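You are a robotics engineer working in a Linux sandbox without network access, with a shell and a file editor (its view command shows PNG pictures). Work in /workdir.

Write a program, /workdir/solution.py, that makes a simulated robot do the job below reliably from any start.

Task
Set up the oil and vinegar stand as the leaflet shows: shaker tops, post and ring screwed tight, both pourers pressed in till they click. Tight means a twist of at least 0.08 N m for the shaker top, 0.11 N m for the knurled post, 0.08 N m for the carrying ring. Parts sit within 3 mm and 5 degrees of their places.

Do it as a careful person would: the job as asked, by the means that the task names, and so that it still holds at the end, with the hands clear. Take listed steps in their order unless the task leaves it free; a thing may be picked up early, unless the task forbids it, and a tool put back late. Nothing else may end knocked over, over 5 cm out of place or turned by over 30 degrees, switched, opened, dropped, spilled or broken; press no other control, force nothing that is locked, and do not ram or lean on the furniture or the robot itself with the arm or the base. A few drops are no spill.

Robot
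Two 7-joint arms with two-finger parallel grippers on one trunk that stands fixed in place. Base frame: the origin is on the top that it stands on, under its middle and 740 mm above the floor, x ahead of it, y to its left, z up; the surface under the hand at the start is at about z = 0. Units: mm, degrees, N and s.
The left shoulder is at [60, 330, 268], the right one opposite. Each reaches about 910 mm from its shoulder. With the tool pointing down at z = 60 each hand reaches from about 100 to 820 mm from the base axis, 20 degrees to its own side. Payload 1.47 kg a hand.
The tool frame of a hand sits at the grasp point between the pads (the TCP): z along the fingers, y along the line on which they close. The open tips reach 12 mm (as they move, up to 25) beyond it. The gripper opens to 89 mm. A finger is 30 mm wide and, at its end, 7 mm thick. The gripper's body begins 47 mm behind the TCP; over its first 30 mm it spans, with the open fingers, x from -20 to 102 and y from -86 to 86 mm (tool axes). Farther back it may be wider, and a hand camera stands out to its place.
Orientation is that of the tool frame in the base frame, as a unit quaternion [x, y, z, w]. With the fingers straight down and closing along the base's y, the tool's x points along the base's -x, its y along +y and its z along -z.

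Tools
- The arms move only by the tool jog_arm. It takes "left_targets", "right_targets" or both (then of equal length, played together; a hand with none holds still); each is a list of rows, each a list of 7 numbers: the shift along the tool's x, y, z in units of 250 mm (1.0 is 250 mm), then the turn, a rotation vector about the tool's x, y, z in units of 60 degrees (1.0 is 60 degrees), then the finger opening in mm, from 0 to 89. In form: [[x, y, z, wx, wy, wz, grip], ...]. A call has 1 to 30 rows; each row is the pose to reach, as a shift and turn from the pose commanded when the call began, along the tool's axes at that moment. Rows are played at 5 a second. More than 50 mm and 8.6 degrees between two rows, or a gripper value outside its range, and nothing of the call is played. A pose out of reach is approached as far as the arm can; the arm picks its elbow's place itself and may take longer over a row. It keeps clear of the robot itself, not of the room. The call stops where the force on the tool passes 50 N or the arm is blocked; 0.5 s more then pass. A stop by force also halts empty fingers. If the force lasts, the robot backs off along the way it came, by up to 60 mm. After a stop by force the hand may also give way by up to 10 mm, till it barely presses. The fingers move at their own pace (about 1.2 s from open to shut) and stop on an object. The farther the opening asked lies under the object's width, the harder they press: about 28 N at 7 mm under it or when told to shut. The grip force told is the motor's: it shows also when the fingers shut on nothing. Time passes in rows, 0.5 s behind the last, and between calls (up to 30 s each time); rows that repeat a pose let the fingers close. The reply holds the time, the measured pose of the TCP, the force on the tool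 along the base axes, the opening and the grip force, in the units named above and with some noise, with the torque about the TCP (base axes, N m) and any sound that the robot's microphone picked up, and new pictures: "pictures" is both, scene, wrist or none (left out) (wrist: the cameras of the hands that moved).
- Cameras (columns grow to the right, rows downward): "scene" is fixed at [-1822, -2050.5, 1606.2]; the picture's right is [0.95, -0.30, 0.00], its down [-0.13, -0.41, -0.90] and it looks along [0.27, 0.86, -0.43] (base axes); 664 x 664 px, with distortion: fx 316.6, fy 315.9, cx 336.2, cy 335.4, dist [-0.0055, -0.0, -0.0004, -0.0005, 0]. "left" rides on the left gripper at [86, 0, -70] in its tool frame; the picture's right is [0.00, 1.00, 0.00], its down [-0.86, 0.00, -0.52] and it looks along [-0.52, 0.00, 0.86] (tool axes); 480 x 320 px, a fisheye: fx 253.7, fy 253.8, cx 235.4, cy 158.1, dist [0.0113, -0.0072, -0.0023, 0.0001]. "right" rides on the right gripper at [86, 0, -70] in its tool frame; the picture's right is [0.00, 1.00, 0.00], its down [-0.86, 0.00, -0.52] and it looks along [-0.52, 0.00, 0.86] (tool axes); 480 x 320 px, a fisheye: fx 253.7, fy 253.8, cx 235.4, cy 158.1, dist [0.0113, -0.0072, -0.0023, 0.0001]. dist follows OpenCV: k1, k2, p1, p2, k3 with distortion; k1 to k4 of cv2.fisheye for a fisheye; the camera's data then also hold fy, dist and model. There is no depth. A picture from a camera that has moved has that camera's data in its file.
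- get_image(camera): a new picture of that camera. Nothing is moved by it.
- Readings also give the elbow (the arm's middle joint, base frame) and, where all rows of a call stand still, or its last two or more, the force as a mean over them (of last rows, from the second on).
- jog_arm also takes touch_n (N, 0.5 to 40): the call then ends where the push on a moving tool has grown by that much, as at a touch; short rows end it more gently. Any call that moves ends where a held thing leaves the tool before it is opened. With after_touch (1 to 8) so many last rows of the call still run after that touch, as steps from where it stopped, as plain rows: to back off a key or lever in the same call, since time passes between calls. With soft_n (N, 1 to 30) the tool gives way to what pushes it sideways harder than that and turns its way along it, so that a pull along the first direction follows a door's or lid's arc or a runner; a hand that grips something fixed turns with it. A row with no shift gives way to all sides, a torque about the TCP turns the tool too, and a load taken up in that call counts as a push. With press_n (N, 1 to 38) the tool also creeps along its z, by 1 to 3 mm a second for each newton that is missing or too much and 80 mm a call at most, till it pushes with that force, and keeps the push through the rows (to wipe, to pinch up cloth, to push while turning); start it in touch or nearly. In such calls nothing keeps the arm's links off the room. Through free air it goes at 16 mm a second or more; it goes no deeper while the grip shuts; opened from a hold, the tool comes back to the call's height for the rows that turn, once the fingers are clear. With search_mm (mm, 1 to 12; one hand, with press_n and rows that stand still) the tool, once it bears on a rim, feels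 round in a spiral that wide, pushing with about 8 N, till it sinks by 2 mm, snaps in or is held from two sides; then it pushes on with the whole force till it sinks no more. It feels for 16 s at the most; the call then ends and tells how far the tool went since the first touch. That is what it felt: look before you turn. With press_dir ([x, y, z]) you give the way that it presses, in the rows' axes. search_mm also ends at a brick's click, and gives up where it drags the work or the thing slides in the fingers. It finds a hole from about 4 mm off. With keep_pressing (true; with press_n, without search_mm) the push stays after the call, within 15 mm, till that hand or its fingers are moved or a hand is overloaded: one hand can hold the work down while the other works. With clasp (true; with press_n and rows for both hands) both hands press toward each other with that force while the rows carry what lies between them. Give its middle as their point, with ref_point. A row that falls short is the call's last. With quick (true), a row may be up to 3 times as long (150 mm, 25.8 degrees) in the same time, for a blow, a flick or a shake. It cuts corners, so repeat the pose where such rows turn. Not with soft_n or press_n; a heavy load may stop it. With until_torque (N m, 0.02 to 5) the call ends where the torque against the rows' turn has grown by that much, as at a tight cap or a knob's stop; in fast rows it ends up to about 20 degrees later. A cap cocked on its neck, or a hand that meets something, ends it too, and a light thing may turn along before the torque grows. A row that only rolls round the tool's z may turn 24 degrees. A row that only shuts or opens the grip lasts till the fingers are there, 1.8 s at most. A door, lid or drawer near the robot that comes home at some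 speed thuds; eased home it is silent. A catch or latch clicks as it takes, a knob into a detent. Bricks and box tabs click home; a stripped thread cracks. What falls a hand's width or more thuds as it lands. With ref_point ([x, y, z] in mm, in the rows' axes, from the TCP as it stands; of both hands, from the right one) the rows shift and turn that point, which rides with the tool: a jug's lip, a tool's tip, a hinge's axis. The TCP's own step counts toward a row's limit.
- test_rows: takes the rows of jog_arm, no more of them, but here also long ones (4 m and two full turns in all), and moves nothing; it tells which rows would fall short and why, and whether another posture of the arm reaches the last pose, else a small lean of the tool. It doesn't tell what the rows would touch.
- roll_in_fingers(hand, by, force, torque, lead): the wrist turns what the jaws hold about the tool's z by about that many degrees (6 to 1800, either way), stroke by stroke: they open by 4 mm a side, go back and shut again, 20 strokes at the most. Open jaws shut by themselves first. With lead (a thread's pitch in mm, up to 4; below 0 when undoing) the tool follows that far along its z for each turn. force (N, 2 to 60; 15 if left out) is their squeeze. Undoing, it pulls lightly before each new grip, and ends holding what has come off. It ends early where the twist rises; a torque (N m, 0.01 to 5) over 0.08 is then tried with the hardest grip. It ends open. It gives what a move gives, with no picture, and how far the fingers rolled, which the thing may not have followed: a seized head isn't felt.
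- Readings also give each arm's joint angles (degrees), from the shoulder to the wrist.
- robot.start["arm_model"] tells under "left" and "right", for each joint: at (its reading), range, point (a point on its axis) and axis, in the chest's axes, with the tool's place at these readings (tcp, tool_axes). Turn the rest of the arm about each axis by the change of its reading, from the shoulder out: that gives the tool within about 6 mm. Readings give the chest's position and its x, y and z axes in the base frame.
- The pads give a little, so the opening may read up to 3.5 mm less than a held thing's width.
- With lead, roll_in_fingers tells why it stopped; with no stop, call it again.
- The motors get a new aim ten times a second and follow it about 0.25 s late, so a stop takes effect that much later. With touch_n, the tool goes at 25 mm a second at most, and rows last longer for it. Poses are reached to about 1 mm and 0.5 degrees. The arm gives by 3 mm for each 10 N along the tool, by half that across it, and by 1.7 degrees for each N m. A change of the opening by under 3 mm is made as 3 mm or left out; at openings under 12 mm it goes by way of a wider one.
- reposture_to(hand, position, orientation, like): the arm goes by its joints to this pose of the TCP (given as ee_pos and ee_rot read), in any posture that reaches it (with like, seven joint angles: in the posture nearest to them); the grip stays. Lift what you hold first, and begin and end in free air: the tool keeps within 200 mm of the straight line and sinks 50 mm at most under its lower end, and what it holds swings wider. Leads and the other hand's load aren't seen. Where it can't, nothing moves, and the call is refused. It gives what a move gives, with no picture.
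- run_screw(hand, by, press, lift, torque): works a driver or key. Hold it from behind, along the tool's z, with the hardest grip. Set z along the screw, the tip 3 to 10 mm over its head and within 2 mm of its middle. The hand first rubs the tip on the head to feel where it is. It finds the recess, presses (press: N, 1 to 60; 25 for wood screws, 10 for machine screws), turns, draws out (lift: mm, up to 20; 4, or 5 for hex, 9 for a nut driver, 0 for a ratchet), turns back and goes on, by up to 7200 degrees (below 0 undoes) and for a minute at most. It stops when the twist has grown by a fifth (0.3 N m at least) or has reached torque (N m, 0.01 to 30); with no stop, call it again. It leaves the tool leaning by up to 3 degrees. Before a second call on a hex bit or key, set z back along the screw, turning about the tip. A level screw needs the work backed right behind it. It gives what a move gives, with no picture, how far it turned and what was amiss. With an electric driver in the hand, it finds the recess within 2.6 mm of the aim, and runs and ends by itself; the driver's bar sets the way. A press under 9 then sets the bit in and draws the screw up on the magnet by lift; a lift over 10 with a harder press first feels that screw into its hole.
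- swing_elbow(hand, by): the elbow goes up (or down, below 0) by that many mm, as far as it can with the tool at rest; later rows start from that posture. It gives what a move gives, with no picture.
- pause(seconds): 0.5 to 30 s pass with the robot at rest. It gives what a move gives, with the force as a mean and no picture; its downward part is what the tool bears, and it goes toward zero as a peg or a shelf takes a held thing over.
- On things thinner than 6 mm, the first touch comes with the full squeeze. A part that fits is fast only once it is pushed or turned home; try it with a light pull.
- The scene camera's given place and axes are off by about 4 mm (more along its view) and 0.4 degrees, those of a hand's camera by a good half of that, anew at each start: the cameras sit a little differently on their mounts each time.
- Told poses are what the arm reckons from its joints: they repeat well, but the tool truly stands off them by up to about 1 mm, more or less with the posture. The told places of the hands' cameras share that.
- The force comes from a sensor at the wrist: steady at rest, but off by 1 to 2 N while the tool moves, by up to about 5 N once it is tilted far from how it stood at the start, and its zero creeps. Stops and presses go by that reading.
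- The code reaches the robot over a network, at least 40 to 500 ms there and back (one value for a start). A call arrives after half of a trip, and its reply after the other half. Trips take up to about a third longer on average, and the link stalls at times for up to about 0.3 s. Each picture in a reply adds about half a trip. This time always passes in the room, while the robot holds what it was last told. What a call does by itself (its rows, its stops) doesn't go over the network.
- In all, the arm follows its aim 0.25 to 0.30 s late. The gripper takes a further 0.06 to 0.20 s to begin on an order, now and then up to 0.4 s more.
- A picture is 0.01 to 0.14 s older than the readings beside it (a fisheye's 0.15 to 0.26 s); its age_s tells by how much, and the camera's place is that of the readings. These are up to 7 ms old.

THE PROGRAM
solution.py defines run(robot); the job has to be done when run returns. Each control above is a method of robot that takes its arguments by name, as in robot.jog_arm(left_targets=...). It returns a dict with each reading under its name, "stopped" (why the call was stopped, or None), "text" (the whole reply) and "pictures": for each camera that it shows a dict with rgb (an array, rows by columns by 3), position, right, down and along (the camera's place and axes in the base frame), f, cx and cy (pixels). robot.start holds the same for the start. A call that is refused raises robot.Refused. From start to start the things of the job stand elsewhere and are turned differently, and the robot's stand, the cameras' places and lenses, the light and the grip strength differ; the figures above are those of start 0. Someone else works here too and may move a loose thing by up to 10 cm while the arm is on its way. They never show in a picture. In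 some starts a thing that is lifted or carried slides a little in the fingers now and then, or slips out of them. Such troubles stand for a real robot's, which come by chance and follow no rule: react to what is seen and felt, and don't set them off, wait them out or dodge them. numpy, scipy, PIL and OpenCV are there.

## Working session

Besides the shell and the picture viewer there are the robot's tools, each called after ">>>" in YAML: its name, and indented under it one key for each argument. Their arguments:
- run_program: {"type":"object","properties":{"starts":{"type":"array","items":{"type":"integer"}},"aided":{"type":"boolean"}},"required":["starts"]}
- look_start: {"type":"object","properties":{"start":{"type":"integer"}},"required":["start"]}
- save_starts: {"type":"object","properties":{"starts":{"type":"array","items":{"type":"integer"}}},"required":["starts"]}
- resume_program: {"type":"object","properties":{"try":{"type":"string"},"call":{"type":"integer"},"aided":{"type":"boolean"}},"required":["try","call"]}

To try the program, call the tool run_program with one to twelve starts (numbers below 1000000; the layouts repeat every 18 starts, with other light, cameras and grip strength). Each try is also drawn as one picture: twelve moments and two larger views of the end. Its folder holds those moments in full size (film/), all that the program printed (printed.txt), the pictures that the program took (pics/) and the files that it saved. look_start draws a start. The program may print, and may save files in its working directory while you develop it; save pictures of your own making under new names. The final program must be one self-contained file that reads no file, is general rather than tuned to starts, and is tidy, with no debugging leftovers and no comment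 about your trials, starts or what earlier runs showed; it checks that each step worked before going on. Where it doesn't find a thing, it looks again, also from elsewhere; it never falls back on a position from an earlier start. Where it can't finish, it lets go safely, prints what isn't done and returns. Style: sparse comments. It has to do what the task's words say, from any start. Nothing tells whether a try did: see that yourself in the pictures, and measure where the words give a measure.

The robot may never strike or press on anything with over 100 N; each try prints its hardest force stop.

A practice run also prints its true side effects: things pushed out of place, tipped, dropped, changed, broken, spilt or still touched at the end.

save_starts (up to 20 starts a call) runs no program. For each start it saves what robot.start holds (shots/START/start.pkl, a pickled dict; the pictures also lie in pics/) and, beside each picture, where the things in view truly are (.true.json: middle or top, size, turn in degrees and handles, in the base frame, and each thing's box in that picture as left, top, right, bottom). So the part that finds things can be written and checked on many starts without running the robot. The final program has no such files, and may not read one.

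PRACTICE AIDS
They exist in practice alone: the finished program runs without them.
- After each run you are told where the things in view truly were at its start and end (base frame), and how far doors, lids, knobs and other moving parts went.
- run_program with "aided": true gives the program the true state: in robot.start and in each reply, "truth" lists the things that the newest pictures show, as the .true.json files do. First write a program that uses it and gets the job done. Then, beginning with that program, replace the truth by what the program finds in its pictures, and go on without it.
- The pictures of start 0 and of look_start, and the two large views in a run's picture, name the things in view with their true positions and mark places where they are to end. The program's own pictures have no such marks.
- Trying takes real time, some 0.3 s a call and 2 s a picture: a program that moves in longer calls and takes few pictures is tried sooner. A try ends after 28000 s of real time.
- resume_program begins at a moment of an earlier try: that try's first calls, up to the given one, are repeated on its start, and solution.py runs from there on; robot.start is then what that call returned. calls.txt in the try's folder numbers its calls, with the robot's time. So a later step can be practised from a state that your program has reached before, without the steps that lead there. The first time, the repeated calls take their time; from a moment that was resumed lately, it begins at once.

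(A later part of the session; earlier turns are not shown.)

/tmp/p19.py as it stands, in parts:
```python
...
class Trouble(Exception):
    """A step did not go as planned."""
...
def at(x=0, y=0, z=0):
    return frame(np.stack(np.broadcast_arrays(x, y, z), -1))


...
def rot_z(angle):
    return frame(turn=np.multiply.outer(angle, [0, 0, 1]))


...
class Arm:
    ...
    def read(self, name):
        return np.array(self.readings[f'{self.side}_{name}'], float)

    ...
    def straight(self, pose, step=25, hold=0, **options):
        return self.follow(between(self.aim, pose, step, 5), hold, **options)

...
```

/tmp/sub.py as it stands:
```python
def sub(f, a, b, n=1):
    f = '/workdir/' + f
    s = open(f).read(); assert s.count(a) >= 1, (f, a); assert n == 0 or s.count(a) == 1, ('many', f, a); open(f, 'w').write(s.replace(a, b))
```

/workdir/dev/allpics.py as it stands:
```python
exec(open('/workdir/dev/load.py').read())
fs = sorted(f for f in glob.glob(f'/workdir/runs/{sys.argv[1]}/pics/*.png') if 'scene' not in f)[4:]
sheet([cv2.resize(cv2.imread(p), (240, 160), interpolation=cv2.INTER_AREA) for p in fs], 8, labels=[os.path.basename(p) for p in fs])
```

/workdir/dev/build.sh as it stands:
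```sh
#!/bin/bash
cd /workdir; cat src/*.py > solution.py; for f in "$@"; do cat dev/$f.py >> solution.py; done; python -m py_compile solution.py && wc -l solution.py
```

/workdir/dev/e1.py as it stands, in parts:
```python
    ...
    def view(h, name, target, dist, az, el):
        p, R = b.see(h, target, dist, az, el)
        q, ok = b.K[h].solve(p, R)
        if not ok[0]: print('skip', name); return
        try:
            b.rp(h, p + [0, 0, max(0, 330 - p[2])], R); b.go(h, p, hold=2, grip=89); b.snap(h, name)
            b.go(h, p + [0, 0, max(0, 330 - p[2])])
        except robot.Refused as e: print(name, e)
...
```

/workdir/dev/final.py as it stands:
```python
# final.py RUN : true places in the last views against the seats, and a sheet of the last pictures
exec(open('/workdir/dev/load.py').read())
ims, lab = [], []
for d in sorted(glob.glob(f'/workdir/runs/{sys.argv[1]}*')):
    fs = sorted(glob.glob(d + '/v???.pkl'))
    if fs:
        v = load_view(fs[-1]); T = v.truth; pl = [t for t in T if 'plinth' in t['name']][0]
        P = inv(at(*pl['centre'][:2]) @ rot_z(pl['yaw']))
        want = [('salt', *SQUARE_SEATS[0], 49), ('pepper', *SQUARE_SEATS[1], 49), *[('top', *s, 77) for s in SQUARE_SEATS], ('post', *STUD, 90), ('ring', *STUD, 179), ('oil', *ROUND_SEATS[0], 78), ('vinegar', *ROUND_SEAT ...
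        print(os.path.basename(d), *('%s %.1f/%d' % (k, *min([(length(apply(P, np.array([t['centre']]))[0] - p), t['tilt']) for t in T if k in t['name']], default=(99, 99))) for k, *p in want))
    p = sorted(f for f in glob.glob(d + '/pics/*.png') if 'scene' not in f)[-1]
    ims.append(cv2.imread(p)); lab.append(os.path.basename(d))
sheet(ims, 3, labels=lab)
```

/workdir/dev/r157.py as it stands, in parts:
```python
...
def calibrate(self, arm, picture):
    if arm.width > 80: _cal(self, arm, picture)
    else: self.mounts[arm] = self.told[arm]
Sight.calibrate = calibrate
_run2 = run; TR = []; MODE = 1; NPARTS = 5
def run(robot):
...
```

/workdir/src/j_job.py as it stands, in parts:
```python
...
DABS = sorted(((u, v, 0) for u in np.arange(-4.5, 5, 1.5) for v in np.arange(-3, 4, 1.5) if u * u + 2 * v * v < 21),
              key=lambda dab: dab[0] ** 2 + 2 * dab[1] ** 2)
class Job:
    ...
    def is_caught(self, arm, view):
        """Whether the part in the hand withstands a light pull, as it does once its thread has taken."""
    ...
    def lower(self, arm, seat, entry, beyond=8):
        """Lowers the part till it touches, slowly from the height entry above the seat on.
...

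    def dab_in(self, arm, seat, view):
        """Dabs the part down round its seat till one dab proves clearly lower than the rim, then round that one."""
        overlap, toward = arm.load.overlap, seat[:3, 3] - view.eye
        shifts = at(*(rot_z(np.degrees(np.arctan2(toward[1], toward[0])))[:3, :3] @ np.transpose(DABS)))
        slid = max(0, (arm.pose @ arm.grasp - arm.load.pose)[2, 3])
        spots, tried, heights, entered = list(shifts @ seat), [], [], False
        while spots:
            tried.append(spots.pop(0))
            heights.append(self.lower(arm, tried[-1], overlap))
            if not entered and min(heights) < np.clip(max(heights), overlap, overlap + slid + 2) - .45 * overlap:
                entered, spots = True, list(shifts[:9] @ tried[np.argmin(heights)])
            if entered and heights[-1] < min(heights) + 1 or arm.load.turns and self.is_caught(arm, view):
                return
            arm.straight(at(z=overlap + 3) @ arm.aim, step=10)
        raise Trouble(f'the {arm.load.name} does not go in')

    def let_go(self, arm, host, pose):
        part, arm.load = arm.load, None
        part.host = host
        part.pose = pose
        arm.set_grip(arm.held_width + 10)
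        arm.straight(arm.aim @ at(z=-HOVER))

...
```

```bash
cd /workdir && cat > /tmp/e.py <<'EOF'
exec(open('/tmp/sub.py').read())
s = open('src/j_job.py').read()
old = s[s.index('    def dab_in('):s.index('    def let_go(')]
sub('src/j_job.py', old, '''    def dab_in(self, arm, seat, view):
        """Dabs the part down round its seat till one dab proves clearly lower than the rim, then round that one.
        A touch just where the picture puts the seat is proof enough, but not for the shallow seat of a shaker top."""
        part, overlap, toward = arm.load, arm.load.overlap, seat[:3, 3] - view.eye
        shifts = at(*(rot_z(np.degrees(np.arctan2(toward[1], toward[0])))[:3, :3] @ np.transpose(DABS)))
        slid = max(0, (arm.pose @ arm.grasp - part.pose)[2, 3])
        spots, tried, heights, entered = list(shifts @ seat), [], [], False
        while spots:
            tried.append(spots.pop(0))
            heights.append(self.lower(arm, tried[-1], overlap))
            if abs(heights[-1] - slid) < 2.5 and not isinstance(part, Top):
                return
            if not entered and min(heights) < np.clip(max(heights), overlap, overlap + slid + 2) - .45 * overlap:
                entered, spots = True, list(shifts[:9] @ tried[np.argmin(heights)])
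            if entered and heights[-1] < min(heights) + 1 or part.turns and self.is_caught(arm, view):
                return
            arm.straight(at(z=overlap + 3) @ arm.aim, step=10)
        raise Trouble(f'the {part.name} does not go in')

''')
EOF
python /tmp/e.py; dev/build.sh aid r157
```

```text
2074 solution.py
```

>>> resume_program:
  try: "102_start157"
  call: 164
  aided: true

```text
start 157: the program ran to its end; ended at 615 s after 243 calls; force stops 0; side effects: none; picture: runs/107_start157/film.png
truly, at the start (base frame, mm): salt shaker middle [71.0, -115.0, 29.0], turned -7.0 degrees; pepper shaker middle [142.0, 210.0, 29.0], turned 162.0 degrees; oil bottle middle [262.0, 123.0, 58.0], turned 99.0 degrees; vinegar bottle middle [-20.0, 135.0, 58.0], turned 20.0 degrees; shaker top middle [250.0, -260.0, 9.0], turned 142.0 degrees; shaker top middle [442.0, -91.0, 9.0], turned 167.0 degrees; knurled post middle [368.0, -148.0, 75.0], turned -45.0 degrees; carrying ring middle [305.0, 17.0, 7.0], turned -70.0 degrees; pourer middle [497.0, -317.0, 11.0], turned -149.0 degrees; pourer middle [526.0, -223.0, 11.0], turned -51.0 degrees; leaflet middle [459.0, 169.0, 133.0], turned -48.0 degrees; fittings block middle [410.0, -191.0, 10.0], turned -45.0 degrees; marble plinth middle [216.0, -67.0, 20.0], turned -45.0 degrees; water glass middle [859.0, -159.0, 45.0], turned -20.0 degrees
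truly, at the end (base frame, mm): salt shaker middle [159.0, -59.0, 49.0], turned 47.0 degrees; pepper shaker middle [225.0, -120.0, 49.0], turned -134.0 degrees; oil bottle middle [262.0, 123.0, 58.0], turned 99.0 degrees; vinegar bottle middle [-20.0, 135.0, 58.0], turned 20.0 degrees; shaker top middle [225.0, -120.0, 77.0], turned -22.0 degrees; shaker top middle [159.0, -59.0, 77.0], turned -3.0 degrees; knurled post middle [225.0, -54.0, 90.0], turned 114.0 degrees; carrying ring middle [305.0, 17.0, 7.0], turned -70.0 degrees; pourer middle [497.0, -317.0, 11.0], turned -149.0 degrees; pourer middle [526.0, -223.0, 11.0], turned -51.0 degrees; meze plate middle [124.0, 576.0, 10.0], turned -70.0 degrees
1 dabs knurled post 19
2 lose knurled post in check_seated [226.5 -54.5  93.6] truth [248.0, -96.0, 30.0] -138.0 90 err [-21.5  41.5  63.6]
2 the knurled post is not where it was
6 refound knurled post 4 0.78 [247.8 -95.2  29.1] 91.0 truth [248.0, -96.0, 30.0] -138.0 90 err [-0.2  0.8 -0.9]
7 lose knurled post in grip_on [247.4 -95.4  29.1] truth [248.0, -96.0, 30.0] -138.0 90 err [-0.6  0.6 -0.9]
7 the knurled post is not where it was
11 refound knurled post 4 0.82 [248.2 -95.   30.5] 90.0 truth [249.0, -95.0, 30.0] -138.0 90 err [-0.8  0.   0.5]
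12 lose knurled post in pick [250.1 -96.5  30.5] truth [249.0, -95.0, 30.0] -138.0 90 err [ 1.1 -1.5  0.5]
12 the knurled post is not where it was
16 refound knurled post 4 0.8 [248.6 -94.6  27.8] 92.0 truth [249.0, -95.0, 30.0] -138.0 90 err [-0.4  0.4 -2.2]
24 The stand is set up.
24 cpu 48.771586619999994
```

```bash
cd /workdir && grep "VIEW\|fit \|dab" runs/107_start157/log.txt | cut -c1-150 | sed 's/  dab knurled post//' | awk '/^ h/{printf "%s/%s ", $2, $4; next}{print}' | head -12;  sed 's/ q \[[^]]*\]//; s/(left hand): the force.*//' runs/107_start157/log.txt | cut -c1-120 | grep "touch_n': 5" | head -19
```

```text
VIEW 1 bring_over left cpu 0
    fit knurled post 0.49 moved [ 0.8 -0.4 -2. ] [-0.1 -0.3  0. ] truth [225.0, -58.0, 112.0] -56.0 1 err [ 0.2 -0.3 12.1]
    fit knurled post 0.75 moved [ 1.   4.8 -7.4] [ 0.3 -0.4  0. ] truth [225.0, -58.0, 112.0] -56.0 1 err [ 0.3 -3.5  3.7]
    fit knurled post 0.76 moved [ 1.   5.6 -1.7] [-0.5 -0.4  0. ] truth [225.0, -58.0, 112.0] -56.0 1 err [ 0.3 -1.8  1.3]
    fit knurled post 0.75 moved [ 1.  -2.8 -8.6] [-0.5 -0.4  0. ] truth [225.0, -58.0, 112.0] -56.0 1 err [ 0.3 -2.2  2.4]
    fit knurled post 0.72 moved [ 1.  -1.2 -5.5] [-1.6 -0.4  0. ] truth [225.0, -58.0, 112.0] -56.0 1 err [ 0.3  0.7 -2.4]
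    fit knurled post 0.51 moved [ 0.7 -8.9  1.3] [-5.8 -0.2  0. ] truth [225.0, -58.0, 112.0] -56.0 1 err [ 0.3  6.1 12. ]
    fit knurled post 0.77 moved [ 1.  -8.3 -7.8] [-2.1 -0.3  0. ] truth [225.0, -58.0, 112.0] -56.0 1 err [ 0.4  2.4 -4.8]
    fit plinth 0.59 moved [-0.2 -0.4 -0.2] [0. 0. 0.] truth [216.0, -67.0, 20.0] -45.0 0 err [-0.2 -0.  22.3]
    fit plinth 0.81 moved [-0.   0.1 -2.1] [ 0.   0.  -0.3] truth [216.0, -67.0, 20.0] -45.0 0 err [-0.   0.5 20.4]
16.7/6.4 16.8/6.5 16.8/6.5 16.7/6.4 24.9/14.6 16.6/6.3 24.8/14.5 25.0/14.7 24.9/14.6 24.7/14.4 25.0/14.7 24.7/14.4 24.7/14.4 24.8/14.5 24.1/13.8 24.9/14.6 24.7/14.4 24.4/14.1 12.4/2.0 dabs knurled post 19
VIEW 2 check_seated left cpu 1
  257 l jog14 {'touch_n': 5} [225.1 -55.8 172.6] w 19.5 F [ 1.5 -3.4 -4. ] Tz 0.00 row 6 
  264 l jog14 {'touch_n': 5} [225.6 -54.4 172.7] w 19.5 F [ 2.2  0.8 -2.5] Tz 0.02 row 6 
  270 l jog14 {'touch_n': 5} [225.3 -53.1 172.7] w 19.5 F [ 2.5 -0.6 -3.2] Tz 0.03 row 6 
  276 l jog14 {'touch_n': 5} [225.6 -52.9 172.6] w 19.5 F [ 0.3  0.  -2.7] Tz 0.01 row 6 
  282 l jog14 {'touch_n': 5} [222.4 -55.9 180.8] w 19.5 F [-0.1 -0.2 -2.1] Tz 0.01 row 4 
  288 l jog14 {'touch_n': 5} [225.6 -53.6 172.5] w 19.5 F [-2.   1.8 -1.9] Tz 0.02 row 6 
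  294 l jog14 {'touch_n': 5} [223.6 -58.4 180.7] w 19.5 F [ 0.  -0.2 -2.3] Tz 0.01 row 4 
  300 l jog14 {'touch_n': 5} [226.2 -52.3 180.9] w 19.5 F [-0.3 -0.3 -1.5] Tz 0.01 row 4 
  306 l jog14 {'touch_n': 5} [223.  -52.2 180.8] w 19.5 F [ 0.  -0.1 -2.1] Tz 0.01 row 4 
  312 l jog14 {'touch_n': 5} [224.4 -57.7 180.6] w 19.5 F [-0.1 -0.1 -2. ] Tz 0.01 row 4 
  318 l jog14 {'touch_n': 5} [224.8 -51.2 180.9] w 19.5 F [ 0.2 -0.1 -2.1] Tz 0.00 row 4 
  324 l jog14 {'touch_n': 5} [226.1 -56.8 180.6] w 19.5 F [-0.1 -0.3 -1.9] Tz 0.01 row 4 
  330 l jog14 {'touch_n': 5} [222.8 -57.1 180.6] w 19.5 F [ 0.2  0.  -2.6] Tz 0.00 row 4 
  336 l jog14 {'touch_n': 5} [226.4 -51.2 180.7] w 19.5 F [ 0.1 -0.1 -1.6] Tz 0.00 row 4 
  342 l jog14 {'touch_n': 5} [223.7 -51.2 180. ] w 19.5 F [ 0.  -0.1 -2.2] Tz 0.01 row 4 
  348 l jog14 {'touch_n': 5} [227.1 -53.7 180.8] w 19.5 F [ 0.1  0.  -1.9] Tz 0.01 row 4 
  354 l jog14 {'touch_n': 5} [221.4 -54.9 180.6] w 19.5 F [ 0.   0.2 -2. ] Tz 0.02 row 4 
  360 l jog14 {'touch_n': 5} [224.2 -59.3 180.3] w 19.5 F [ 0.1 -0.1 -2.3] Tz 0.01 row 4 
  367 l jog14 {'touch_n': 5} [227.8 -55.2 168.2] w 19.5 F [ 0.3 -0.4 -2.2] Tz 0.01 row 11 
```

```bash
cd /workdir && cat > /tmp/e.py <<'EOF'
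exec(open('/tmp/sub.py').read())
sub('src/j_job.py', "overlap + slid + 2)", "overlap + 1.3 * slid + 2)")
sub('dev/r157.py', "else: self.mounts[arm] = self.told[arm]", "else: self.mounts[arm] = at(1.3, .5, -2.1) @ self.told[arm]")
sub('dev/r157.py', "MODE = 1;", "MODE = 1; CAP = 90;")
EOF
python /tmp/e.py; dev/build.sh aid r157
```

```text
2074 solution.py
```

>>> resume_program:
  try: "102_start157"
  call: 164
  aided: true

```text
start 157: the program ran to its end; ended at 339 s after 54 calls; force stops 0; side effects: none; picture: runs/108_start157/film.png
truly, at the start (base frame, mm): salt shaker middle [71.0, -115.0, 29.0], turned -7.0 degrees; pepper shaker middle [142.0, 210.0, 29.0], turned 162.0 degrees; oil bottle middle [262.0, 123.0, 58.0], turned 99.0 degrees; vinegar bottle middle [-20.0, 135.0, 58.0], turned 20.0 degrees; shaker top middle [250.0, -260.0, 9.0], turned 142.0 degrees; shaker top middle [442.0, -91.0, 9.0], turned 167.0 degrees; knurled post middle [368.0, -148.0, 75.0], turned -45.0 degrees; carrying ring middle [305.0, 17.0, 7.0], turned -70.0 degrees; pourer middle [497.0, -317.0, 11.0], turned -149.0 degrees; pourer middle [526.0, -223.0, 11.0], turned -51.0 degrees; leaflet middle [459.0, 169.0, 133.0], turned -48.0 degrees; fittings block middle [410.0, -191.0, 10.0], turned -45.0 degrees; marble plinth middle [216.0, -67.0, 20.0], turned -45.0 degrees; water glass middle [859.0, -159.0, 45.0], turned -20.0 degrees
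truly, at the end (base frame, mm): salt shaker middle [159.0, -60.0, 49.0], turned 46.0 degrees; pepper shaker middle [223.0, -123.0, 49.0], turned -136.0 degrees; oil bottle middle [262.0, 123.0, 58.0], turned 99.0 degrees; vinegar bottle middle [-20.0, 135.0, 58.0], turned 20.0 degrees; shaker top middle [223.0, -123.0, 77.0], turned -24.0 degrees; shaker top middle [159.0, -60.0, 77.0], turned -4.0 degrees; knurled post middle [225.0, -57.0, 90.0], turned -55.0 degrees; carrying ring middle [305.0, 17.0, 7.0], turned -70.0 degrees; pourer middle [497.0, -317.0, 11.0], turned -149.0 degrees; pourer middle [526.0, -223.0, 11.0], turned -51.0 degrees; meze plate middle [124.0, 576.0, 10.0], turned -70.0 degrees
1 dabs knurled post 2
5 The stand is set up.
5 cpu 3.214486817
```

>>> resume_program:
  try: "102_start157"
  call: 167
  aided: true

```text
start 157: the program ran to its end; ended at 331 s after 44 calls; force stops 0; side effects: none; picture: runs/109_start157/film.png
truly, at the start (base frame, mm): salt shaker middle [71.0, -115.0, 29.0], turned -7.0 degrees; pepper shaker middle [142.0, 210.0, 29.0], turned 162.0 degrees; oil bottle middle [262.0, 123.0, 58.0], turned 99.0 degrees; vinegar bottle middle [-20.0, 135.0, 58.0], turned 20.0 degrees; shaker top middle [250.0, -260.0, 9.0], turned 142.0 degrees; shaker top middle [442.0, -91.0, 9.0], turned 167.0 degrees; knurled post middle [368.0, -148.0, 75.0], turned -45.0 degrees; carrying ring middle [305.0, 17.0, 7.0], turned -70.0 degrees; pourer middle [497.0, -317.0, 11.0], turned -149.0 degrees; pourer middle [526.0, -223.0, 11.0], turned -51.0 degrees; leaflet middle [459.0, 169.0, 133.0], turned -48.0 degrees; fittings block middle [410.0, -191.0, 10.0], turned -45.0 degrees; marble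 plinth middle [216.0, -67.0, 20.0], turned -45.0 degrees; water glass middle [859.0, -159.0, 45.0], turned -20.0 degrees
truly, at the end (base frame, mm): salt shaker middle [158.0, -61.0, 49.0], turned 45.0 degrees; pepper shaker middle [223.0, -123.0, 49.0], turned -136.0 degrees; oil bottle middle [262.0, 123.0, 58.0], turned 99.0 degrees; shaker top middle [223.0, -123.0, 77.0], turned -24.0 degrees; shaker top middle [158.0, -61.0, 77.0], turned -4.0 degrees; knurled post middle [224.0, -58.0, 90.0], turned -65.0 degrees; carrying ring middle [305.0, 17.0, 7.0], turned -70.0 degrees; pourer middle [497.0, -317.0, 11.0], turned -149.0 degrees; pourer middle [526.0, -223.0, 11.0], turned -51.0 degrees; meze plate middle [124.0, 576.0, 10.0], turned -70.0 degrees
1 in touch [ 2.2 -2.7 -4.6]
1 caught False
5 The stand is set up.
5 cpu 3.4572193359999996
```

```bash
cd /workdir && grep "VIEW\|fit \|dab" runs/108_start157/log.txt | cut -c1-150 | sed 's/  dab knurled post//' | awk '/^ h/{printf "%s/%s ", $2, $4; next}{print}' | head -12;  sed 's/ q \[[^]]*\]//; s/(left hand): the force.*//' runs/109_start157/log.txt | cut -c1-120 | head -12
```

```text
VIEW 1 bring_over left cpu 0
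    fit knurled post 0.49 moved [ 0.1 -2.3  2.1] [-1.2 -0.   0. ] truth [225.0, -58.0, 112.0] -56.0 1 err [-0.1 -0.8 16.2]
    fit knurled post 0.72 moved [ 0.4  3.4 -5.1] [ 0.1 -0.2 -0. ] truth [225.0, -58.0, 112.0] -56.0 1 err [-0.1 -4.7  6. ]
    fit knurled post 0.72 moved [ 0.4  5.  -1.8] [-1.  -0.2  0. ] truth [225.0, -58.0, 112.0] -56.0 1 err [-0.1 -1.7  1.3]
    fit knurled post 0.72 moved [ 0.4 -3.5 -8.3] [-0.6 -0.3  0. ] truth [225.0, -58.0, 112.0] -56.0 1 err [-0.1 -2.7  2.8]
    fit knurled post 0.74 moved [ 0.4 -2.2 -4.1] [-1.8 -0.2  0. ] truth [225.0, -58.0, 112.0] -56.0 1 err [-0.  -0.  -1.1]
    fit knurled post 0.45 moved [  0.2 -10.    2.7] [-5.9 -0.1  0. ] truth [225.0, -58.0, 112.0] -56.0 1 err [-0.1  5.3 13.4]
    fit knurled post 0.7 moved [ 0.4 -9.3 -6.3] [-2.4 -0.2  0. ] truth [225.0, -58.0, 112.0] -56.0 1 err [-0.   1.6 -3.3]
    fit plinth 0.81 moved [-0.7 -1.1 -0.3] [ 0.   0.  -0.3] truth [216.0, -67.0, 20.0] -45.0 0 err [-0.7 -0.7 22.2]
22.9/14.8 14.9/6.9 dabs knurled post 2
VIEW 2 check_seated left cpu 1
    fit plinth 0.83 moved [ 0.7  1.3 -0.2] [0.  0.  0.7] truth [216.0, -66.0, 20.0] -44.0 0 err [ 0.1 -0.4 61.5]
VIEW 1 fold_arms left cpu 0
in touch [ 2.2 -2.7 -4.6]
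  258 l jog5  [224.3 -57.4 177.4] w 19.5 F [ 0.  -0.2 -2.4] Tz 0.00  
caught False
  260 l jog1  [224.3 -57.4 177.4] w 29.1 F [ 0.  -0.3 -0.2] Tz 0.01  
  261 l jog3  [224.2 -58.1 237.5] w 29.1 F [ 0.1  0.1 -0.7] Tz 0.01  
VIEW 2 check_seated left cpu 0
    fit plinth 0.84 moved [-0.7 -0.5 -0.2] [0.  0.  0.3] truth [216.0, -66.0, 20.0] -45.0 0 err [-0.7 -1.1 61.6]
    fit knurled post 0.88 moved [0.1 0.1 0.3] [-0.1 -0.   0. ] truth [224.0, -58.0, 94.0] -57.0 0 err [-0.2 -0.3 -0.1]
  264 l jog1  [224.7 -58.  237.3] w 32.0 F [ 0.2  0.  -0.6] Tz 0.01  
  266 l rep  [224.3 -58.3 228. ] w 32.0 F [ 0.1 -0.3 -0.3] Tz 0.01  
  269 l rep  [224.  -58.5 217.8] w 32.0 F [-0.1 -0.4 -0.4] Tz 0.00  
```

```bash
cd /workdir && dev/build.sh && python -c "import solution" && cp solution.py dev/solution_v21.py && awk 'length>130' solution.py; diff dev/solution_v20.py solution.py
```

```text
1934 solution.py
1310c1310
<         view.evidence = Evidence(view, self.cell.found())
---
>         view.evidence, view.force = Evidence(view, self.cell.found()), arm.read('wrist_force')
1592a1593,1601
>     def is_caught(self, arm, view):
>         """Whether the part in the hand withstands a light pull, as it does once its thread has taken."""
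>         start = arm.aim
>         arm.straight(at(z=4) @ start, step=2, hold=2)
>         caught = arm.read('wrist_force')[2] < view.force[2] - 5
>         if caught:
>             arm.straight(start, step=2)
>         return caught
> 
1611,1612c1620,1621
<         pose = part.pose @ held
<         if length(part.middle - before) > 12 or length(turn_of(inv(plan.pose) @ pose)) > 15:
---
>         pose, seat = part.pose @ held, self.seats(part)[0]
>         if length(part.middle - before) > 12 or length(turn_of(inv(plan.pose) @ pose)) > 15 or self.is_seated(part):
1621c1630
<         part.taken, part.turned, part.home = part.pose, 0, False
---
>         part.taken, sunk = part.pose, cell.ground(part).depth(part.pose[:3, 3]).clip(0, 20)
1623c1632,1636
<         arm.straight(at(z=RISE) @ arm.aim, step=5)
---
>         if part.turns and length((part.taken - seat)[:3, 3]) < 30 and self.is_caught(arm, view):
>             self.let_go(arm, part.base, seat)
>             return self.check_seated(arm, part)
>         part.turned, part.home = 0, False
>         arm.straight(at(z=RISE + sunk) @ arm.aim, step=5)
1678,1680c1691,1694
<     def dab_in(self, arm, seat, eye):
<         """Dabs the part down round its seat till one dab proves clearly lower than the rim, then round that one."""
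<         overlap, toward = arm.load.overlap, seat[:3, 3] - eye
---
>     def dab_in(self, arm, seat, view):
>         """Dabs the part down round its seat till one dab proves clearly lower than the rim, then round that one.
>         A touch just where the picture puts the seat is proof enough, but not for the shallow seat of a shaker top."""
>         part, overlap, toward = arm.load, arm.load.overlap, seat[:3, 3] - view.eye
1682c1696
<         slid = max(0, (arm.pose @ arm.grasp - arm.load.pose)[2, 3])
---
>         slid = max(0, (arm.pose @ arm.grasp - part.pose)[2, 3])
1687c1701,1703
<             if not entered and min(heights) < np.clip(max(heights), overlap, overlap + slid + 2) - .45 * overlap:
---
>             if abs(heights[-1] - slid) < 2.5 and not isinstance(part, Top):
>                 return
>             if not entered and min(heights) < np.clip(max(heights), overlap, overlap + 1.3 * slid + 2) - .45 * overlap:
1689c1705
<             if entered and heights[-1] < min(heights) + 1:
---
>             if entered and heights[-1] < min(heights) + 1 or part.turns and self.is_caught(arm, view):
1692c1708
<         raise Trouble(f'the {arm.load.name} does not go in')
---
>         raise Trouble(f'the {part.name} does not go in')
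1708c1724
<         self.dab_in(arm, seat, view.eye)
---
>         self.dab_in(arm, seat, view)
```

>>> run_program:
  starts: [158,159,161,162,163,165]

```text
start 158: the program ran to its end; ended at 639 s after 411 calls; force stops 0; side effects: none; picture: runs/110_start158/film.png
truly, at the start (base frame, mm): salt shaker middle [107.0, 3.0, 29.0], turned -96.0 degrees; pepper shaker middle [185.0, -148.0, 29.0], turned 60.0 degrees; oil bottle middle [340.0, 135.0, 58.0], turned 91.0 degrees; vinegar bottle middle [214.0, -40.0, 58.0], turned 88.0 degrees; shaker top middle [343.0, -356.0, 9.0], turned 94.0 degrees; shaker top middle [711.0, -308.0, 9.0], turned 141.0 degrees; knurled post middle [530.0, -285.0, 75.0], turned -42.0 degrees; carrying ring middle [489.0, -313.0, 7.0], turned 35.0 degrees; pourer middle [401.0, -459.0, 11.0], turned 62.0 degrees; pourer middle [657.0, -461.0, 11.0], turned -128.0 degrees; fittings block middle [574.0, -326.0, 10.0], turned -42.0 degrees; marble plinth middle [392.0, -173.0, 20.0], turned -45.0 degrees; leaflet middle [692.0, -7.0, 133.0], turned -38.0 degrees
truly, at the end (base frame, mm): salt shaker middle [335.0, -167.0, 49.0], turned -45.0 degrees; pepper shaker middle [399.0, -231.0, 49.0], turned 43.0 degrees; oil bottle middle [374.0, -111.0, 78.0], turned 8.0 degrees; vinegar bottle middle [455.0, -194.0, 78.0], turned 171.0 degrees; shaker top middle [335.0, -167.0, 77.0], turned -44.0 degrees; shaker top middle [399.0, -231.0, 77.0], turned 27.0 degrees; knurled post middle [401.0, -165.0, 90.0], turned -31.0 degrees; carrying ring middle [401.0, -165.0, 179.0], turned 136.0 degrees; pourer middle [374.0, -111.0, 151.0], turned 104.0 degrees; pourer middle [455.0, -194.0, 151.0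], turned -46.0 degrees
The stand is set up.

start 159: the program ran to its end; ended at 618 s after 398 calls; force stops 0; side effects: none; picture: runs/110_start159/film.png
truly, at the start (base frame, mm): salt shaker middle [278.0, 133.0, 29.0], turned -73.0 degrees; pepper shaker middle [100.0, 32.0, 29.0], turned 1.0 degrees; oil bottle middle [425.0, 17.0, 58.0], turned 117.0 degrees; vinegar bottle middle [218.0, 215.0, 58.0], turned 102.0 degrees; shaker top middle [459.0, -298.0, 9.0], turned 122.0 degrees; shaker top middle [349.0, -181.0, 9.0], turned 13.0 degrees; knurled post middle [395.0, -121.0, 75.0], turned -43.0 degrees; carrying ring middle [617.0, -215.0, 7.0], turned -145.0 degrees; pourer middle [92.0, -199.0, 11.0], turned -120.0 degrees; pourer middle [534.0, -127.0, 11.0], turned -5.0 degrees; fittings block middle [439.0, -161.0, 10.0], turned -43.0 degrees; leaflet middle [435.0, 273.0, 133.0], turned -56.0 degrees; marble plinth middle [251.0, -32.0, 20.0], turned -45.0 degrees
truly, at the end (base frame, mm): salt shaker middle [194.0, -26.0, 49.0], turned -134.0 degrees; pepper shaker middle [258.0, -89.0, 49.0], turned -46.0 degrees; oil bottle middle [231.0, 30.0, 78.0], turned 104.0 degrees; vinegar bottle middle [314.0, -52.0, 78.0], turned 128.0 degrees; shaker top middle [258.0, -89.0, 77.0], turned -5.0 degrees; shaker top middle [194.0, -26.0, 77.0], turned 152.0 degrees; knurled post middle [260.0, -23.0, 90.0], turned -67.0 degrees; carrying ring middle [260.0, -23.0, 179.0], turned -41.0 degrees; pourer middle [231.0, 30.0, 151.0], turned 170.0 degrees; pourer middle [314.0, -52.0, 151.0], turned -19.0 degrees; leaflet middle [435.0, 273.0, 133.0], turned -56.0 degrees
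stopped in row 7 (left hand): the held thing left the tool; the commanded pose is now the measured one
The stand is set up.

start 161: the simulator could not run this start; take another

start 162: the program ran to its end; ended at 840 s after 539 calls; force stops 0; side effects: none; picture: runs/110_start162/film.png
truly, at the start (base frame, mm): salt shaker middle [272.0, 148.0, 29.0], turned -31.0 degrees; pepper shaker middle [229.0, -221.0, 29.0], turned 173.0 degrees; oil bottle middle [418.0, 136.0, 58.0], turned -130.0 degrees; vinegar bottle middle [150.0, 120.0, 58.0], turned -165.0 degrees; shaker top middle [257.0, -326.0, 9.0], turned 134.0 degrees; shaker top middle [179.0, -341.0, 9.0], turned -79.0 degrees; knurled post middle [368.0, -246.0, 75.0], turned -91.0 degrees; carrying ring middle [440.0, -21.0, 7.0], turned -56.0 degrees; pourer middle [67.0, -185.0, 11.0], turned -88.0 degrees; pourer middle [124.0, -161.0, 11.0], turned 48.0 degrees; fittings block middle [367.0, -306.0, 10.0], turned -91.0 degrees; marble plinth middle [305.0, -50.0, 20.0], turned -90.0 degrees; water glass middle [695.0, -570.0, 45.0], turned -65.0 degrees; leaflet middle [635.0, -140.0, 133.0], turned -100.0 degrees
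truly, at the end (base frame, mm): salt shaker middle [270.0, -5.0, 49.0], turned -1.0 degrees; pepper shaker middle [269.0, -95.0, 49.0], turned -180.0 degrees; oil bottle middle [335.0, 8.0, 78.0], turned 143.0 degrees; vinegar bottle middle [336.0, -109.0, 78.0], turned -148.0 degrees; shaker top middle [270.0, -5.0, 77.0], turned -63.0 degrees; shaker top middle [269.0, -95.0, 77.0], turned 72.0 degrees; knurled post middle [317.0, -50.0, 90.0], turned -50.0 degrees; carrying ring middle [317.0, -50.0, 179.0], turned -90.0 degrees; pourer middle [336.0, -109.0, 151.0], turned 16.0 degrees; pourer middle [335.0, 8.0, 151.0], turned 15.0 degrees
the vinegar bottle does not go in
The stand is set up.

start 163: the program ran to its end; ended at 687 s after 402 calls; force stops 0; side effects: none; picture: runs/110_start163/film.png
truly, at the start (base frame, mm): salt shaker middle [241.0, 56.0, 29.0], turned -151.0 degrees; pepper shaker middle [199.0, 108.0, 29.0], turned -60.0 degrees; oil bottle middle [27.0, 148.0, 58.0], turned -20.0 degrees; vinegar bottle middle [143.0, 48.0, 58.0], turned -103.0 degrees; shaker top middle [366.0, -253.0, 9.0], turned -34.0 degrees; shaker top middle [669.0, -63.0, 9.0], turned 92.0 degrees; knurled post middle [495.0, -181.0, 75.0], turned -54.0 degrees; carrying ring middle [208.0, -196.0, 7.0], turned -142.0 degrees; pourer middle [430.0, -17.0, 11.0], turned -145.0 degrees; pourer middle [395.0, -336.0, 11.0], turned 12.0 degrees; leaflet middle [474.0, 191.0, 133.0], turned -51.0 degrees; fittings block middle [530.0, -229.0, 10.0], turned -54.0 degrees; marble plinth middle [322.0, -102.0, 20.0], turned -45.0 degrees
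truly, at the end (base frame, mm): salt shaker middle [264.0, -96.0, 49.0], turned -135.0 degrees; pepper shaker middle [329.0, -160.0, 49.0], turned -46.0 degrees; oil bottle middle [302.0, -40.0, 78.0], turned 122.0 degrees; vinegar bottle middle [384.0, -121.0, 78.0], turned 139.0 degrees; shaker top middle [329.0, -160.0, 77.0], turned 150.0 degrees; shaker top middle [264.0, -96.0, 77.0], turned 35.0 degrees; knurled post middle [330.0, -94.0, 90.0], turned -14.0 degrees; carrying ring middle [330.0, -94.0, 179.0], turned -42.0 degrees; pourer middle [302.0, -40.0, 151.0], turned -1.0 degrees; pourer middle [384.0, -121.0, 151.0], turned -29.0 degrees; leaflet middle [474.0, 191.0, 133.0], turned -51.0 degrees
The stand is set up.

start 165: the program ran to its end; ended at 697 s after 421 calls; force stops 0; side effects: none; picture: runs/110_start165/film.png
truly, at the start (base frame, mm): salt shaker middle [440.0, -34.0, 29.0], turned 135.0 degrees; pepper shaker middle [413.0, 78.0, 29.0], turned 157.0 degrees; oil bottle middle [339.0, 270.0, 58.0], turned 158.0 degrees; vinegar bottle middle [395.0, 381.0, 58.0], turned -55.0 degrees; shaker top middle [126.0, -165.0, 9.0], turned -25.0 degrees; shaker top middle [212.0, -271.0, 9.0], turned -120.0 degrees; knurled post middle [358.0, -142.0, 75.0], turned -94.0 degrees; carrying ring middle [172.0, -12.0, 7.0], turned 73.0 degrees; pourer middle [542.0, -191.0, 11.0], turned -102.0 degrees; pourer middle [210.0, -130.0, 11.0], turned 128.0 degrees; fittings block middle [353.0, -202.0, 10.0], turned -94.0 degrees; marble plinth middle [305.0, 50.0, 20.0], turned -90.0 degrees; leaflet middle [636.0, 133.0, 133.0], turned -92.0 degrees
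truly, at the end (base frame, mm): salt shaker middle [269.0, 95.0, 49.0], turned 179.0 degrees; pepper shaker middle [269.0, 5.0, 49.0], turned 179.0 degrees; oil bottle middle [336.0, 107.0, 78.0], turned -117.0 degrees; vinegar bottle middle [336.0, -8.0, 78.0], turned -123.0 degrees; shaker top middle [269.0, 95.0, 77.0], turned 169.0 degrees; shaker top middle [269.0, 5.0, 77.0], turned 21.0 degrees; knurled post middle [317.0, 50.0, 90.0], turned -83.0 degrees; carrying ring middle [317.0, 50.0, 179.0], turned 92.0 degrees; pourer middle [336.0, -8.0, 151.0], turned -24.0 degrees; pourer middle [336.0, 107.0, 151.0], turned 62.0 degrees
stopped (right hand): the held thing left the tool; the commanded pose is now the measured one
The stand is set up.
```

>>> run_program:
  starts: [166,167,168,169,175,178]

```text
start 166: the program ran to its end; ended at 640 s after 390 calls; force stops 0; side effects: none; picture: runs/111_start166/film.png
truly, at the start (base frame, mm): salt shaker middle [126.0, -180.0, 29.0], turned -56.0 degrees; pepper shaker middle [248.0, 88.0, 29.0], turned 19.0 degrees; oil bottle middle [264.0, 231.0, 58.0], turned -8.0 degrees; vinegar bottle middle [118.0, 135.0, 58.0], turned -6.0 degrees; shaker top middle [123.0, 3.0, 9.0], turned 1.0 degrees; shaker top middle [512.0, -113.0, 9.0], turned 52.0 degrees; knurled post middle [403.0, -184.0, 75.0], turned -45.0 degrees; carrying ring middle [378.0, -11.0, 7.0], turned 94.0 degrees; pourer middle [368.0, -299.0, 11.0], turned -77.0 degrees; pourer middle [624.0, -311.0, 11.0], turned -46.0 degrees; leaflet middle [550.0, 81.0, 133.0], turned -50.0 degrees; fittings block middle [446.0, -226.0, 10.0], turned -45.0 degrees; marble plinth middle [251.0, -102.0, 20.0],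 turned -45.0 degrees
truly, at the end (base frame, mm): salt shaker middle [194.0, -96.0, 49.0], turned -46.0 degrees; pepper shaker middle [258.0, -160.0, 49.0], turned -45.0 degrees; oil bottle middle [231.0, -40.0, 78.0], turned -71.0 degrees; vinegar bottle middle [314.0, -122.0, 78.0], turned -2.0 degrees; shaker top middle [194.0, -96.0, 77.0], turned -161.0 degrees; shaker top middle [258.0, -160.0, 77.0], turned -174.0 degrees; knurled post middle [260.0, -94.0, 90.0], turned -80.0 degrees; carrying ring middle [260.0, -94.0, 179.0], turned -47.0 degrees; pourer middle [231.0, -40.0, 151.0], turned -162.0 degrees; pourer middle [314.0, -122.0, 151.0], turned -42.0 degrees; leaflet middle [550.0, 81.0, 133.0], turned -50.0 degrees
The stand is set up.

start 167: the program ran to its end; ended at 725 s after 448 calls; force stops 0; side effects: none; picture: runs/111_start167/film.png
truly, at the start (base frame, mm): salt shaker middle [232.0, -69.0, 29.0], turned 56.0 degrees; pepper shaker middle [184.0, 147.0, 29.0], turned -42.0 degrees; oil bottle middle [300.0, 33.0, 58.0], turned 63.0 degrees; vinegar bottle middle [164.0, -44.0, 58.0], turned 142.0 degrees; shaker top middle [504.0, -87.0, 9.0], turned 79.0 degrees; shaker top middle [315.0, -281.0, 9.0], turned -86.0 degrees; knurled post middle [546.0, -206.0, 75.0], turned -29.0 degrees; carrying ring middle [537.0, -409.0, 7.0], turned -136.0 degrees; pourer middle [449.0, -266.0, 11.0], turned -35.0 degrees; pourer middle [683.0, -408.0, 11.0], turned 81.0 degrees; leaflet middle [626.0, 13.0, 133.0], turned -44.0 degrees; marble plinth middle [357.0, -138.0, 20.0], turned -45.0 degrees; fittings block middle [599.0, -235.0, 10.0], turned -29.0 degrees
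truly, at the end (base frame, mm): salt shaker middle [300.0, -132.0, 49.0], turned 46.0 degrees; pepper shaker middle [364.0, -195.0, 49.0], turned -46.0 degrees; oil bottle middle [338.0, -76.0, 78.0], turned 56.0 degrees; vinegar bottle middle [420.0, -157.0, 78.0], turned -137.0 degrees; shaker top middle [364.0, -195.0, 77.0], turned -110.0 degrees; shaker top middle [300.0, -132.0, 77.0], turned 126.0 degrees; knurled post middle [366.0, -129.0, 90.0], turned -34.0 degrees; carrying ring middle [366.0, -129.0, 179.0], turned 134.0 degrees; pourer middle [338.0, -76.0, 151.0], turned 115.0 degrees; pourer middle [420.0, -157.0, 151.0], turned -58.0 degrees
stopped in row 5 (left hand): the held thing left the tool; the commanded pose is now the measured one
reposture_to was refused: it found no way there; nothing moved
the pourer is not where it was
The stand is set up.

start 168: the program ran to its end; ended at 619 s after 395 calls; force stops 0; side effects: none; picture: runs/111_start168/film.png
truly, at the start (base frame, mm): salt shaker middle [97.0, -135.0, 29.0], turned -69.0 degrees; pepper shaker middle [227.0, 134.0, 29.0], turned 38.0 degrees; oil bottle middle [145.0, 26.0, 58.0], turned 18.0 degrees; vinegar bottle middle [372.0, 33.0, 58.0], turned -17.0 degrees; shaker top middle [200.0, -208.0, 9.0], turned -53.0 degrees; shaker top middle [525.0, -121.0, 9.0], turned -27.0 degrees; knurled post middle [427.0, -236.0, 75.0], turned -44.0 degrees; carrying ring middle [371.0, -319.0, 7.0], turned 155.0 degrees; pourer middle [605.0, -236.0, 11.0], turned 30.0 degrees; pourer middle [670.0, -324.0, 11.0], turned 146.0 degrees; leaflet middle [497.0, 158.0, 133.0], turned -48.0 degrees; marble plinth middle [322.0, -102.0, 20.0], turned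 -45.0 degrees; fittings block middle [470.0, -278.0, 10.0], turned -44.0 degrees
truly, at the end (base frame, mm): salt shaker middle [265.0, -96.0, 49.0], turned -46.0 degrees; pepper shaker middle [328.0, -160.0, 49.0], turned 46.0 degrees; oil bottle middle [303.0, -40.0, 78.0], turned 59.0 degrees; vinegar bottle middle [384.0, -122.0, 78.0], turned -7.0 degrees; shaker top middle [328.0, -160.0, 77.0], turned 176.0 degrees; shaker top middle [265.0, -96.0, 77.0], turned 173.0 degrees; knurled post middle [331.0, -94.0, 90.0], turned -91.0 degrees; carrying ring middle [331.0, -94.0, 179.0], turned -44.0 degrees; pourer middle [384.0, -122.0, 151.0], turned -175.0 degrees; leaflet middle [497.0, 158.0, 133.0], turned -48.0 degrees
The stand is set up.

start 169: the program ran to its end; ended at 652 s after 408 calls; force stops 0; side effects: none; picture: runs/111_start169/film.png
truly, at the start (base frame, mm): salt shaker middle [92.0, -86.0, 29.0], turned 29.0 degrees; pepper shaker middle [277.0, 121.0, 29.0], turned 132.0 degrees; oil bottle middle [386.0, 30.0, 58.0], turned -44.0 degrees; vinegar bottle middle [52.0, 106.0, 58.0], turned 43.0 degrees; knurled post middle [394.0, -156.0, 75.0], turned -54.0 degrees; carrying ring middle [527.0, -49.0, 7.0], turned -97.0 degrees; pourer middle [268.0, -263.0, 11.0], turned -170.0 degrees; pourer middle [442.0, -14.0, 11.0], turned -48.0 degrees; fittings block middle [430.0, -204.0, 10.0], turned -54.0 degrees; leaflet middle [383.0, 239.0, 133.0], turned -42.0 degrees; marble plinth middle [251.0, -32.0, 20.0], turned -45.0 degrees; water glass middle [894.0, -124.0, 45.0], turned -20.0 degrees
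truly, at the end (base frame, mm): salt shaker middle [194.0, -25.0, 49.0], turned 45.0 degrees; pepper shaker middle [257.0, -89.0, 49.0], turned 135.0 degrees; oil bottle middle [231.0, 30.0, 78.0], turned -97.0 degrees; vinegar bottle middle [314.0, -51.0, 78.0], turned 95.0 degrees; shaker top middle [194.0, -25.0, 77.0], turned -60.0 degrees; shaker top middle [257.0, -89.0, 77.0], turned -174.0 degrees; knurled post middle [260.0, -23.0, 90.0], turned -83.0 degrees; carrying ring middle [260.0, -23.0, 179.0], turned -42.0 degrees; pourer middle [231.0, 30.0, 151.0], turned 166.0 degrees; pourer middle [314.0, -51.0, 151.0], turned -30.0 degrees; leaflet middle [383.0, 239.0, 133.0], turned -42.0 degrees
The stand is set up.

start 175: the program ran to its end; ended at 626 s after 403 calls; force stops 0; side effects: none; picture: runs/111_start175/film.png
truly, at the start (base frame, mm): salt shaker middle [71.0, -115.0, 29.0], turned -7.0 degrees; pepper shaker middle [142.0, 210.0, 29.0], turned 162.0 degrees; oil bottle middle [262.0, 123.0, 58.0], turned 99.0 degrees; vinegar bottle middle [-20.0, 135.0, 58.0], turned 20.0 degrees; shaker top middle [250.0, -260.0, 9.0], turned 142.0 degrees; shaker top middle [442.0, -91.0, 9.0], turned 167.0 degrees; knurled post middle [368.0, -148.0, 75.0], turned -45.0 degrees; carrying ring middle [305.0, 17.0, 7.0], turned -70.0 degrees; pourer middle [497.0, -317.0, 11.0], turned -149.0 degrees; pourer middle [526.0, -223.0, 11.0], turned -51.0 degrees; fittings block middle [410.0, -191.0, 10.0], turned -45.0 degrees; leaflet middle [459.0, 169.0, 133.0], turned -48.0 degrees; marble plinth middle [216.0, -67.0, 20.0], turned -45.0 degrees; water glass middle [859.0, -159.0, 45.0], turned -20.0 degrees
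truly, at the end (base frame, mm): salt shaker middle [158.0, -61.0, 49.0], turned 46.0 degrees; pepper shaker middle [222.0, -124.0, 49.0], turned -136.0 degrees; oil bottle middle [197.0, -5.0, 78.0], turned -139.0 degrees; vinegar bottle middle [278.0, -86.0, 78.0], turned 141.0 degrees; shaker top middle [222.0, -124.0, 77.0], turned -7.0 degrees; shaker top middle [158.0, -61.0, 77.0], turned -40.0 degrees; knurled post middle [224.0, -59.0, 90.0], turned -63.0 degrees; carrying ring middle [224.0, -59.0, 179.0], turned -42.0 degrees; pourer middle [278.0, -86.0, 151.0], turned -42.0 degrees; leaflet middle [459.0, 169.0, 133.0], turned -48.0 degrees
The stand is set up.

start 178: the program ran to its end; ended at 727 s after 396 calls; force stops 0; side effects: none; picture: runs/111_start178/film.png
truly, at the start (base frame, mm): salt shaker middle [804.0, -127.0, 29.0], turned 159.0 degrees; pepper shaker middle [750.0, -2.0, 29.0], turned -121.0 degrees; oil bottle middle [574.0, 184.0, 58.0], turned 34.0 degrees; vinegar bottle middle [631.0, -97.0, 58.0], turned -83.0 degrees; shaker top middle [506.0, 138.0, 9.0], turned 175.0 degrees; shaker top middle [285.0, -181.0, 9.0], turned -39.0 degrees; knurled post middle [269.0, -56.0, 75.0], turned -179.0 degrees; carrying ring middle [529.0, -140.0, 7.0], turned 77.0 degrees; pourer middle [252.0, 78.0, 11.0], turned -40.0 degrees; pourer middle [443.0, -174.0, 11.0], turned -1.0 degrees; marble plinth middle [450.0, -5.0, 20.0], turned -180.0 degrees; fittings block middle [209.0, -57.0, 10.0], turned -179.0 degrees; leaflet middle [559.0, -319.0, 133.0], turned 179.0 degrees
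truly, at the end (base frame, mm): salt shaker middle [495.0, 31.0, 49.0], turned 92.0 degrees; pepper shaker middle [405.0, 31.0, 49.0], turned 1.0 degrees; oil bottle middle [509.0, -35.0, 78.0], turned 79.0 degrees; vinegar bottle middle [392.0, -35.0, 78.0], turned -12.0 degrees; shaker top middle [495.0, 31.0, 77.0], turned -29.0 degrees; shaker top middle [405.0, 31.0, 77.0], turned 147.0 degrees; knurled post middle [450.0, -17.0, 90.0], turned -150.0 degrees; carrying ring middle [450.0, -17.0, 179.0], turned -2.0 degrees; pourer middle [392.0, -35.0, 151.0], turned 105.0 degrees; pourer middle [509.0, -35.0, 151.0], turned 44.0 degrees; leaflet middle [559.0, -319.0, 133.0], turned 179.0 degrees
The stand is set up.
```

```bash
cd /workdir && python dev/final.py 111 && cp /tmp/m.png /tmp/f111.png && python dev/allpics.py 111_start167
```

```text
(no output)
```

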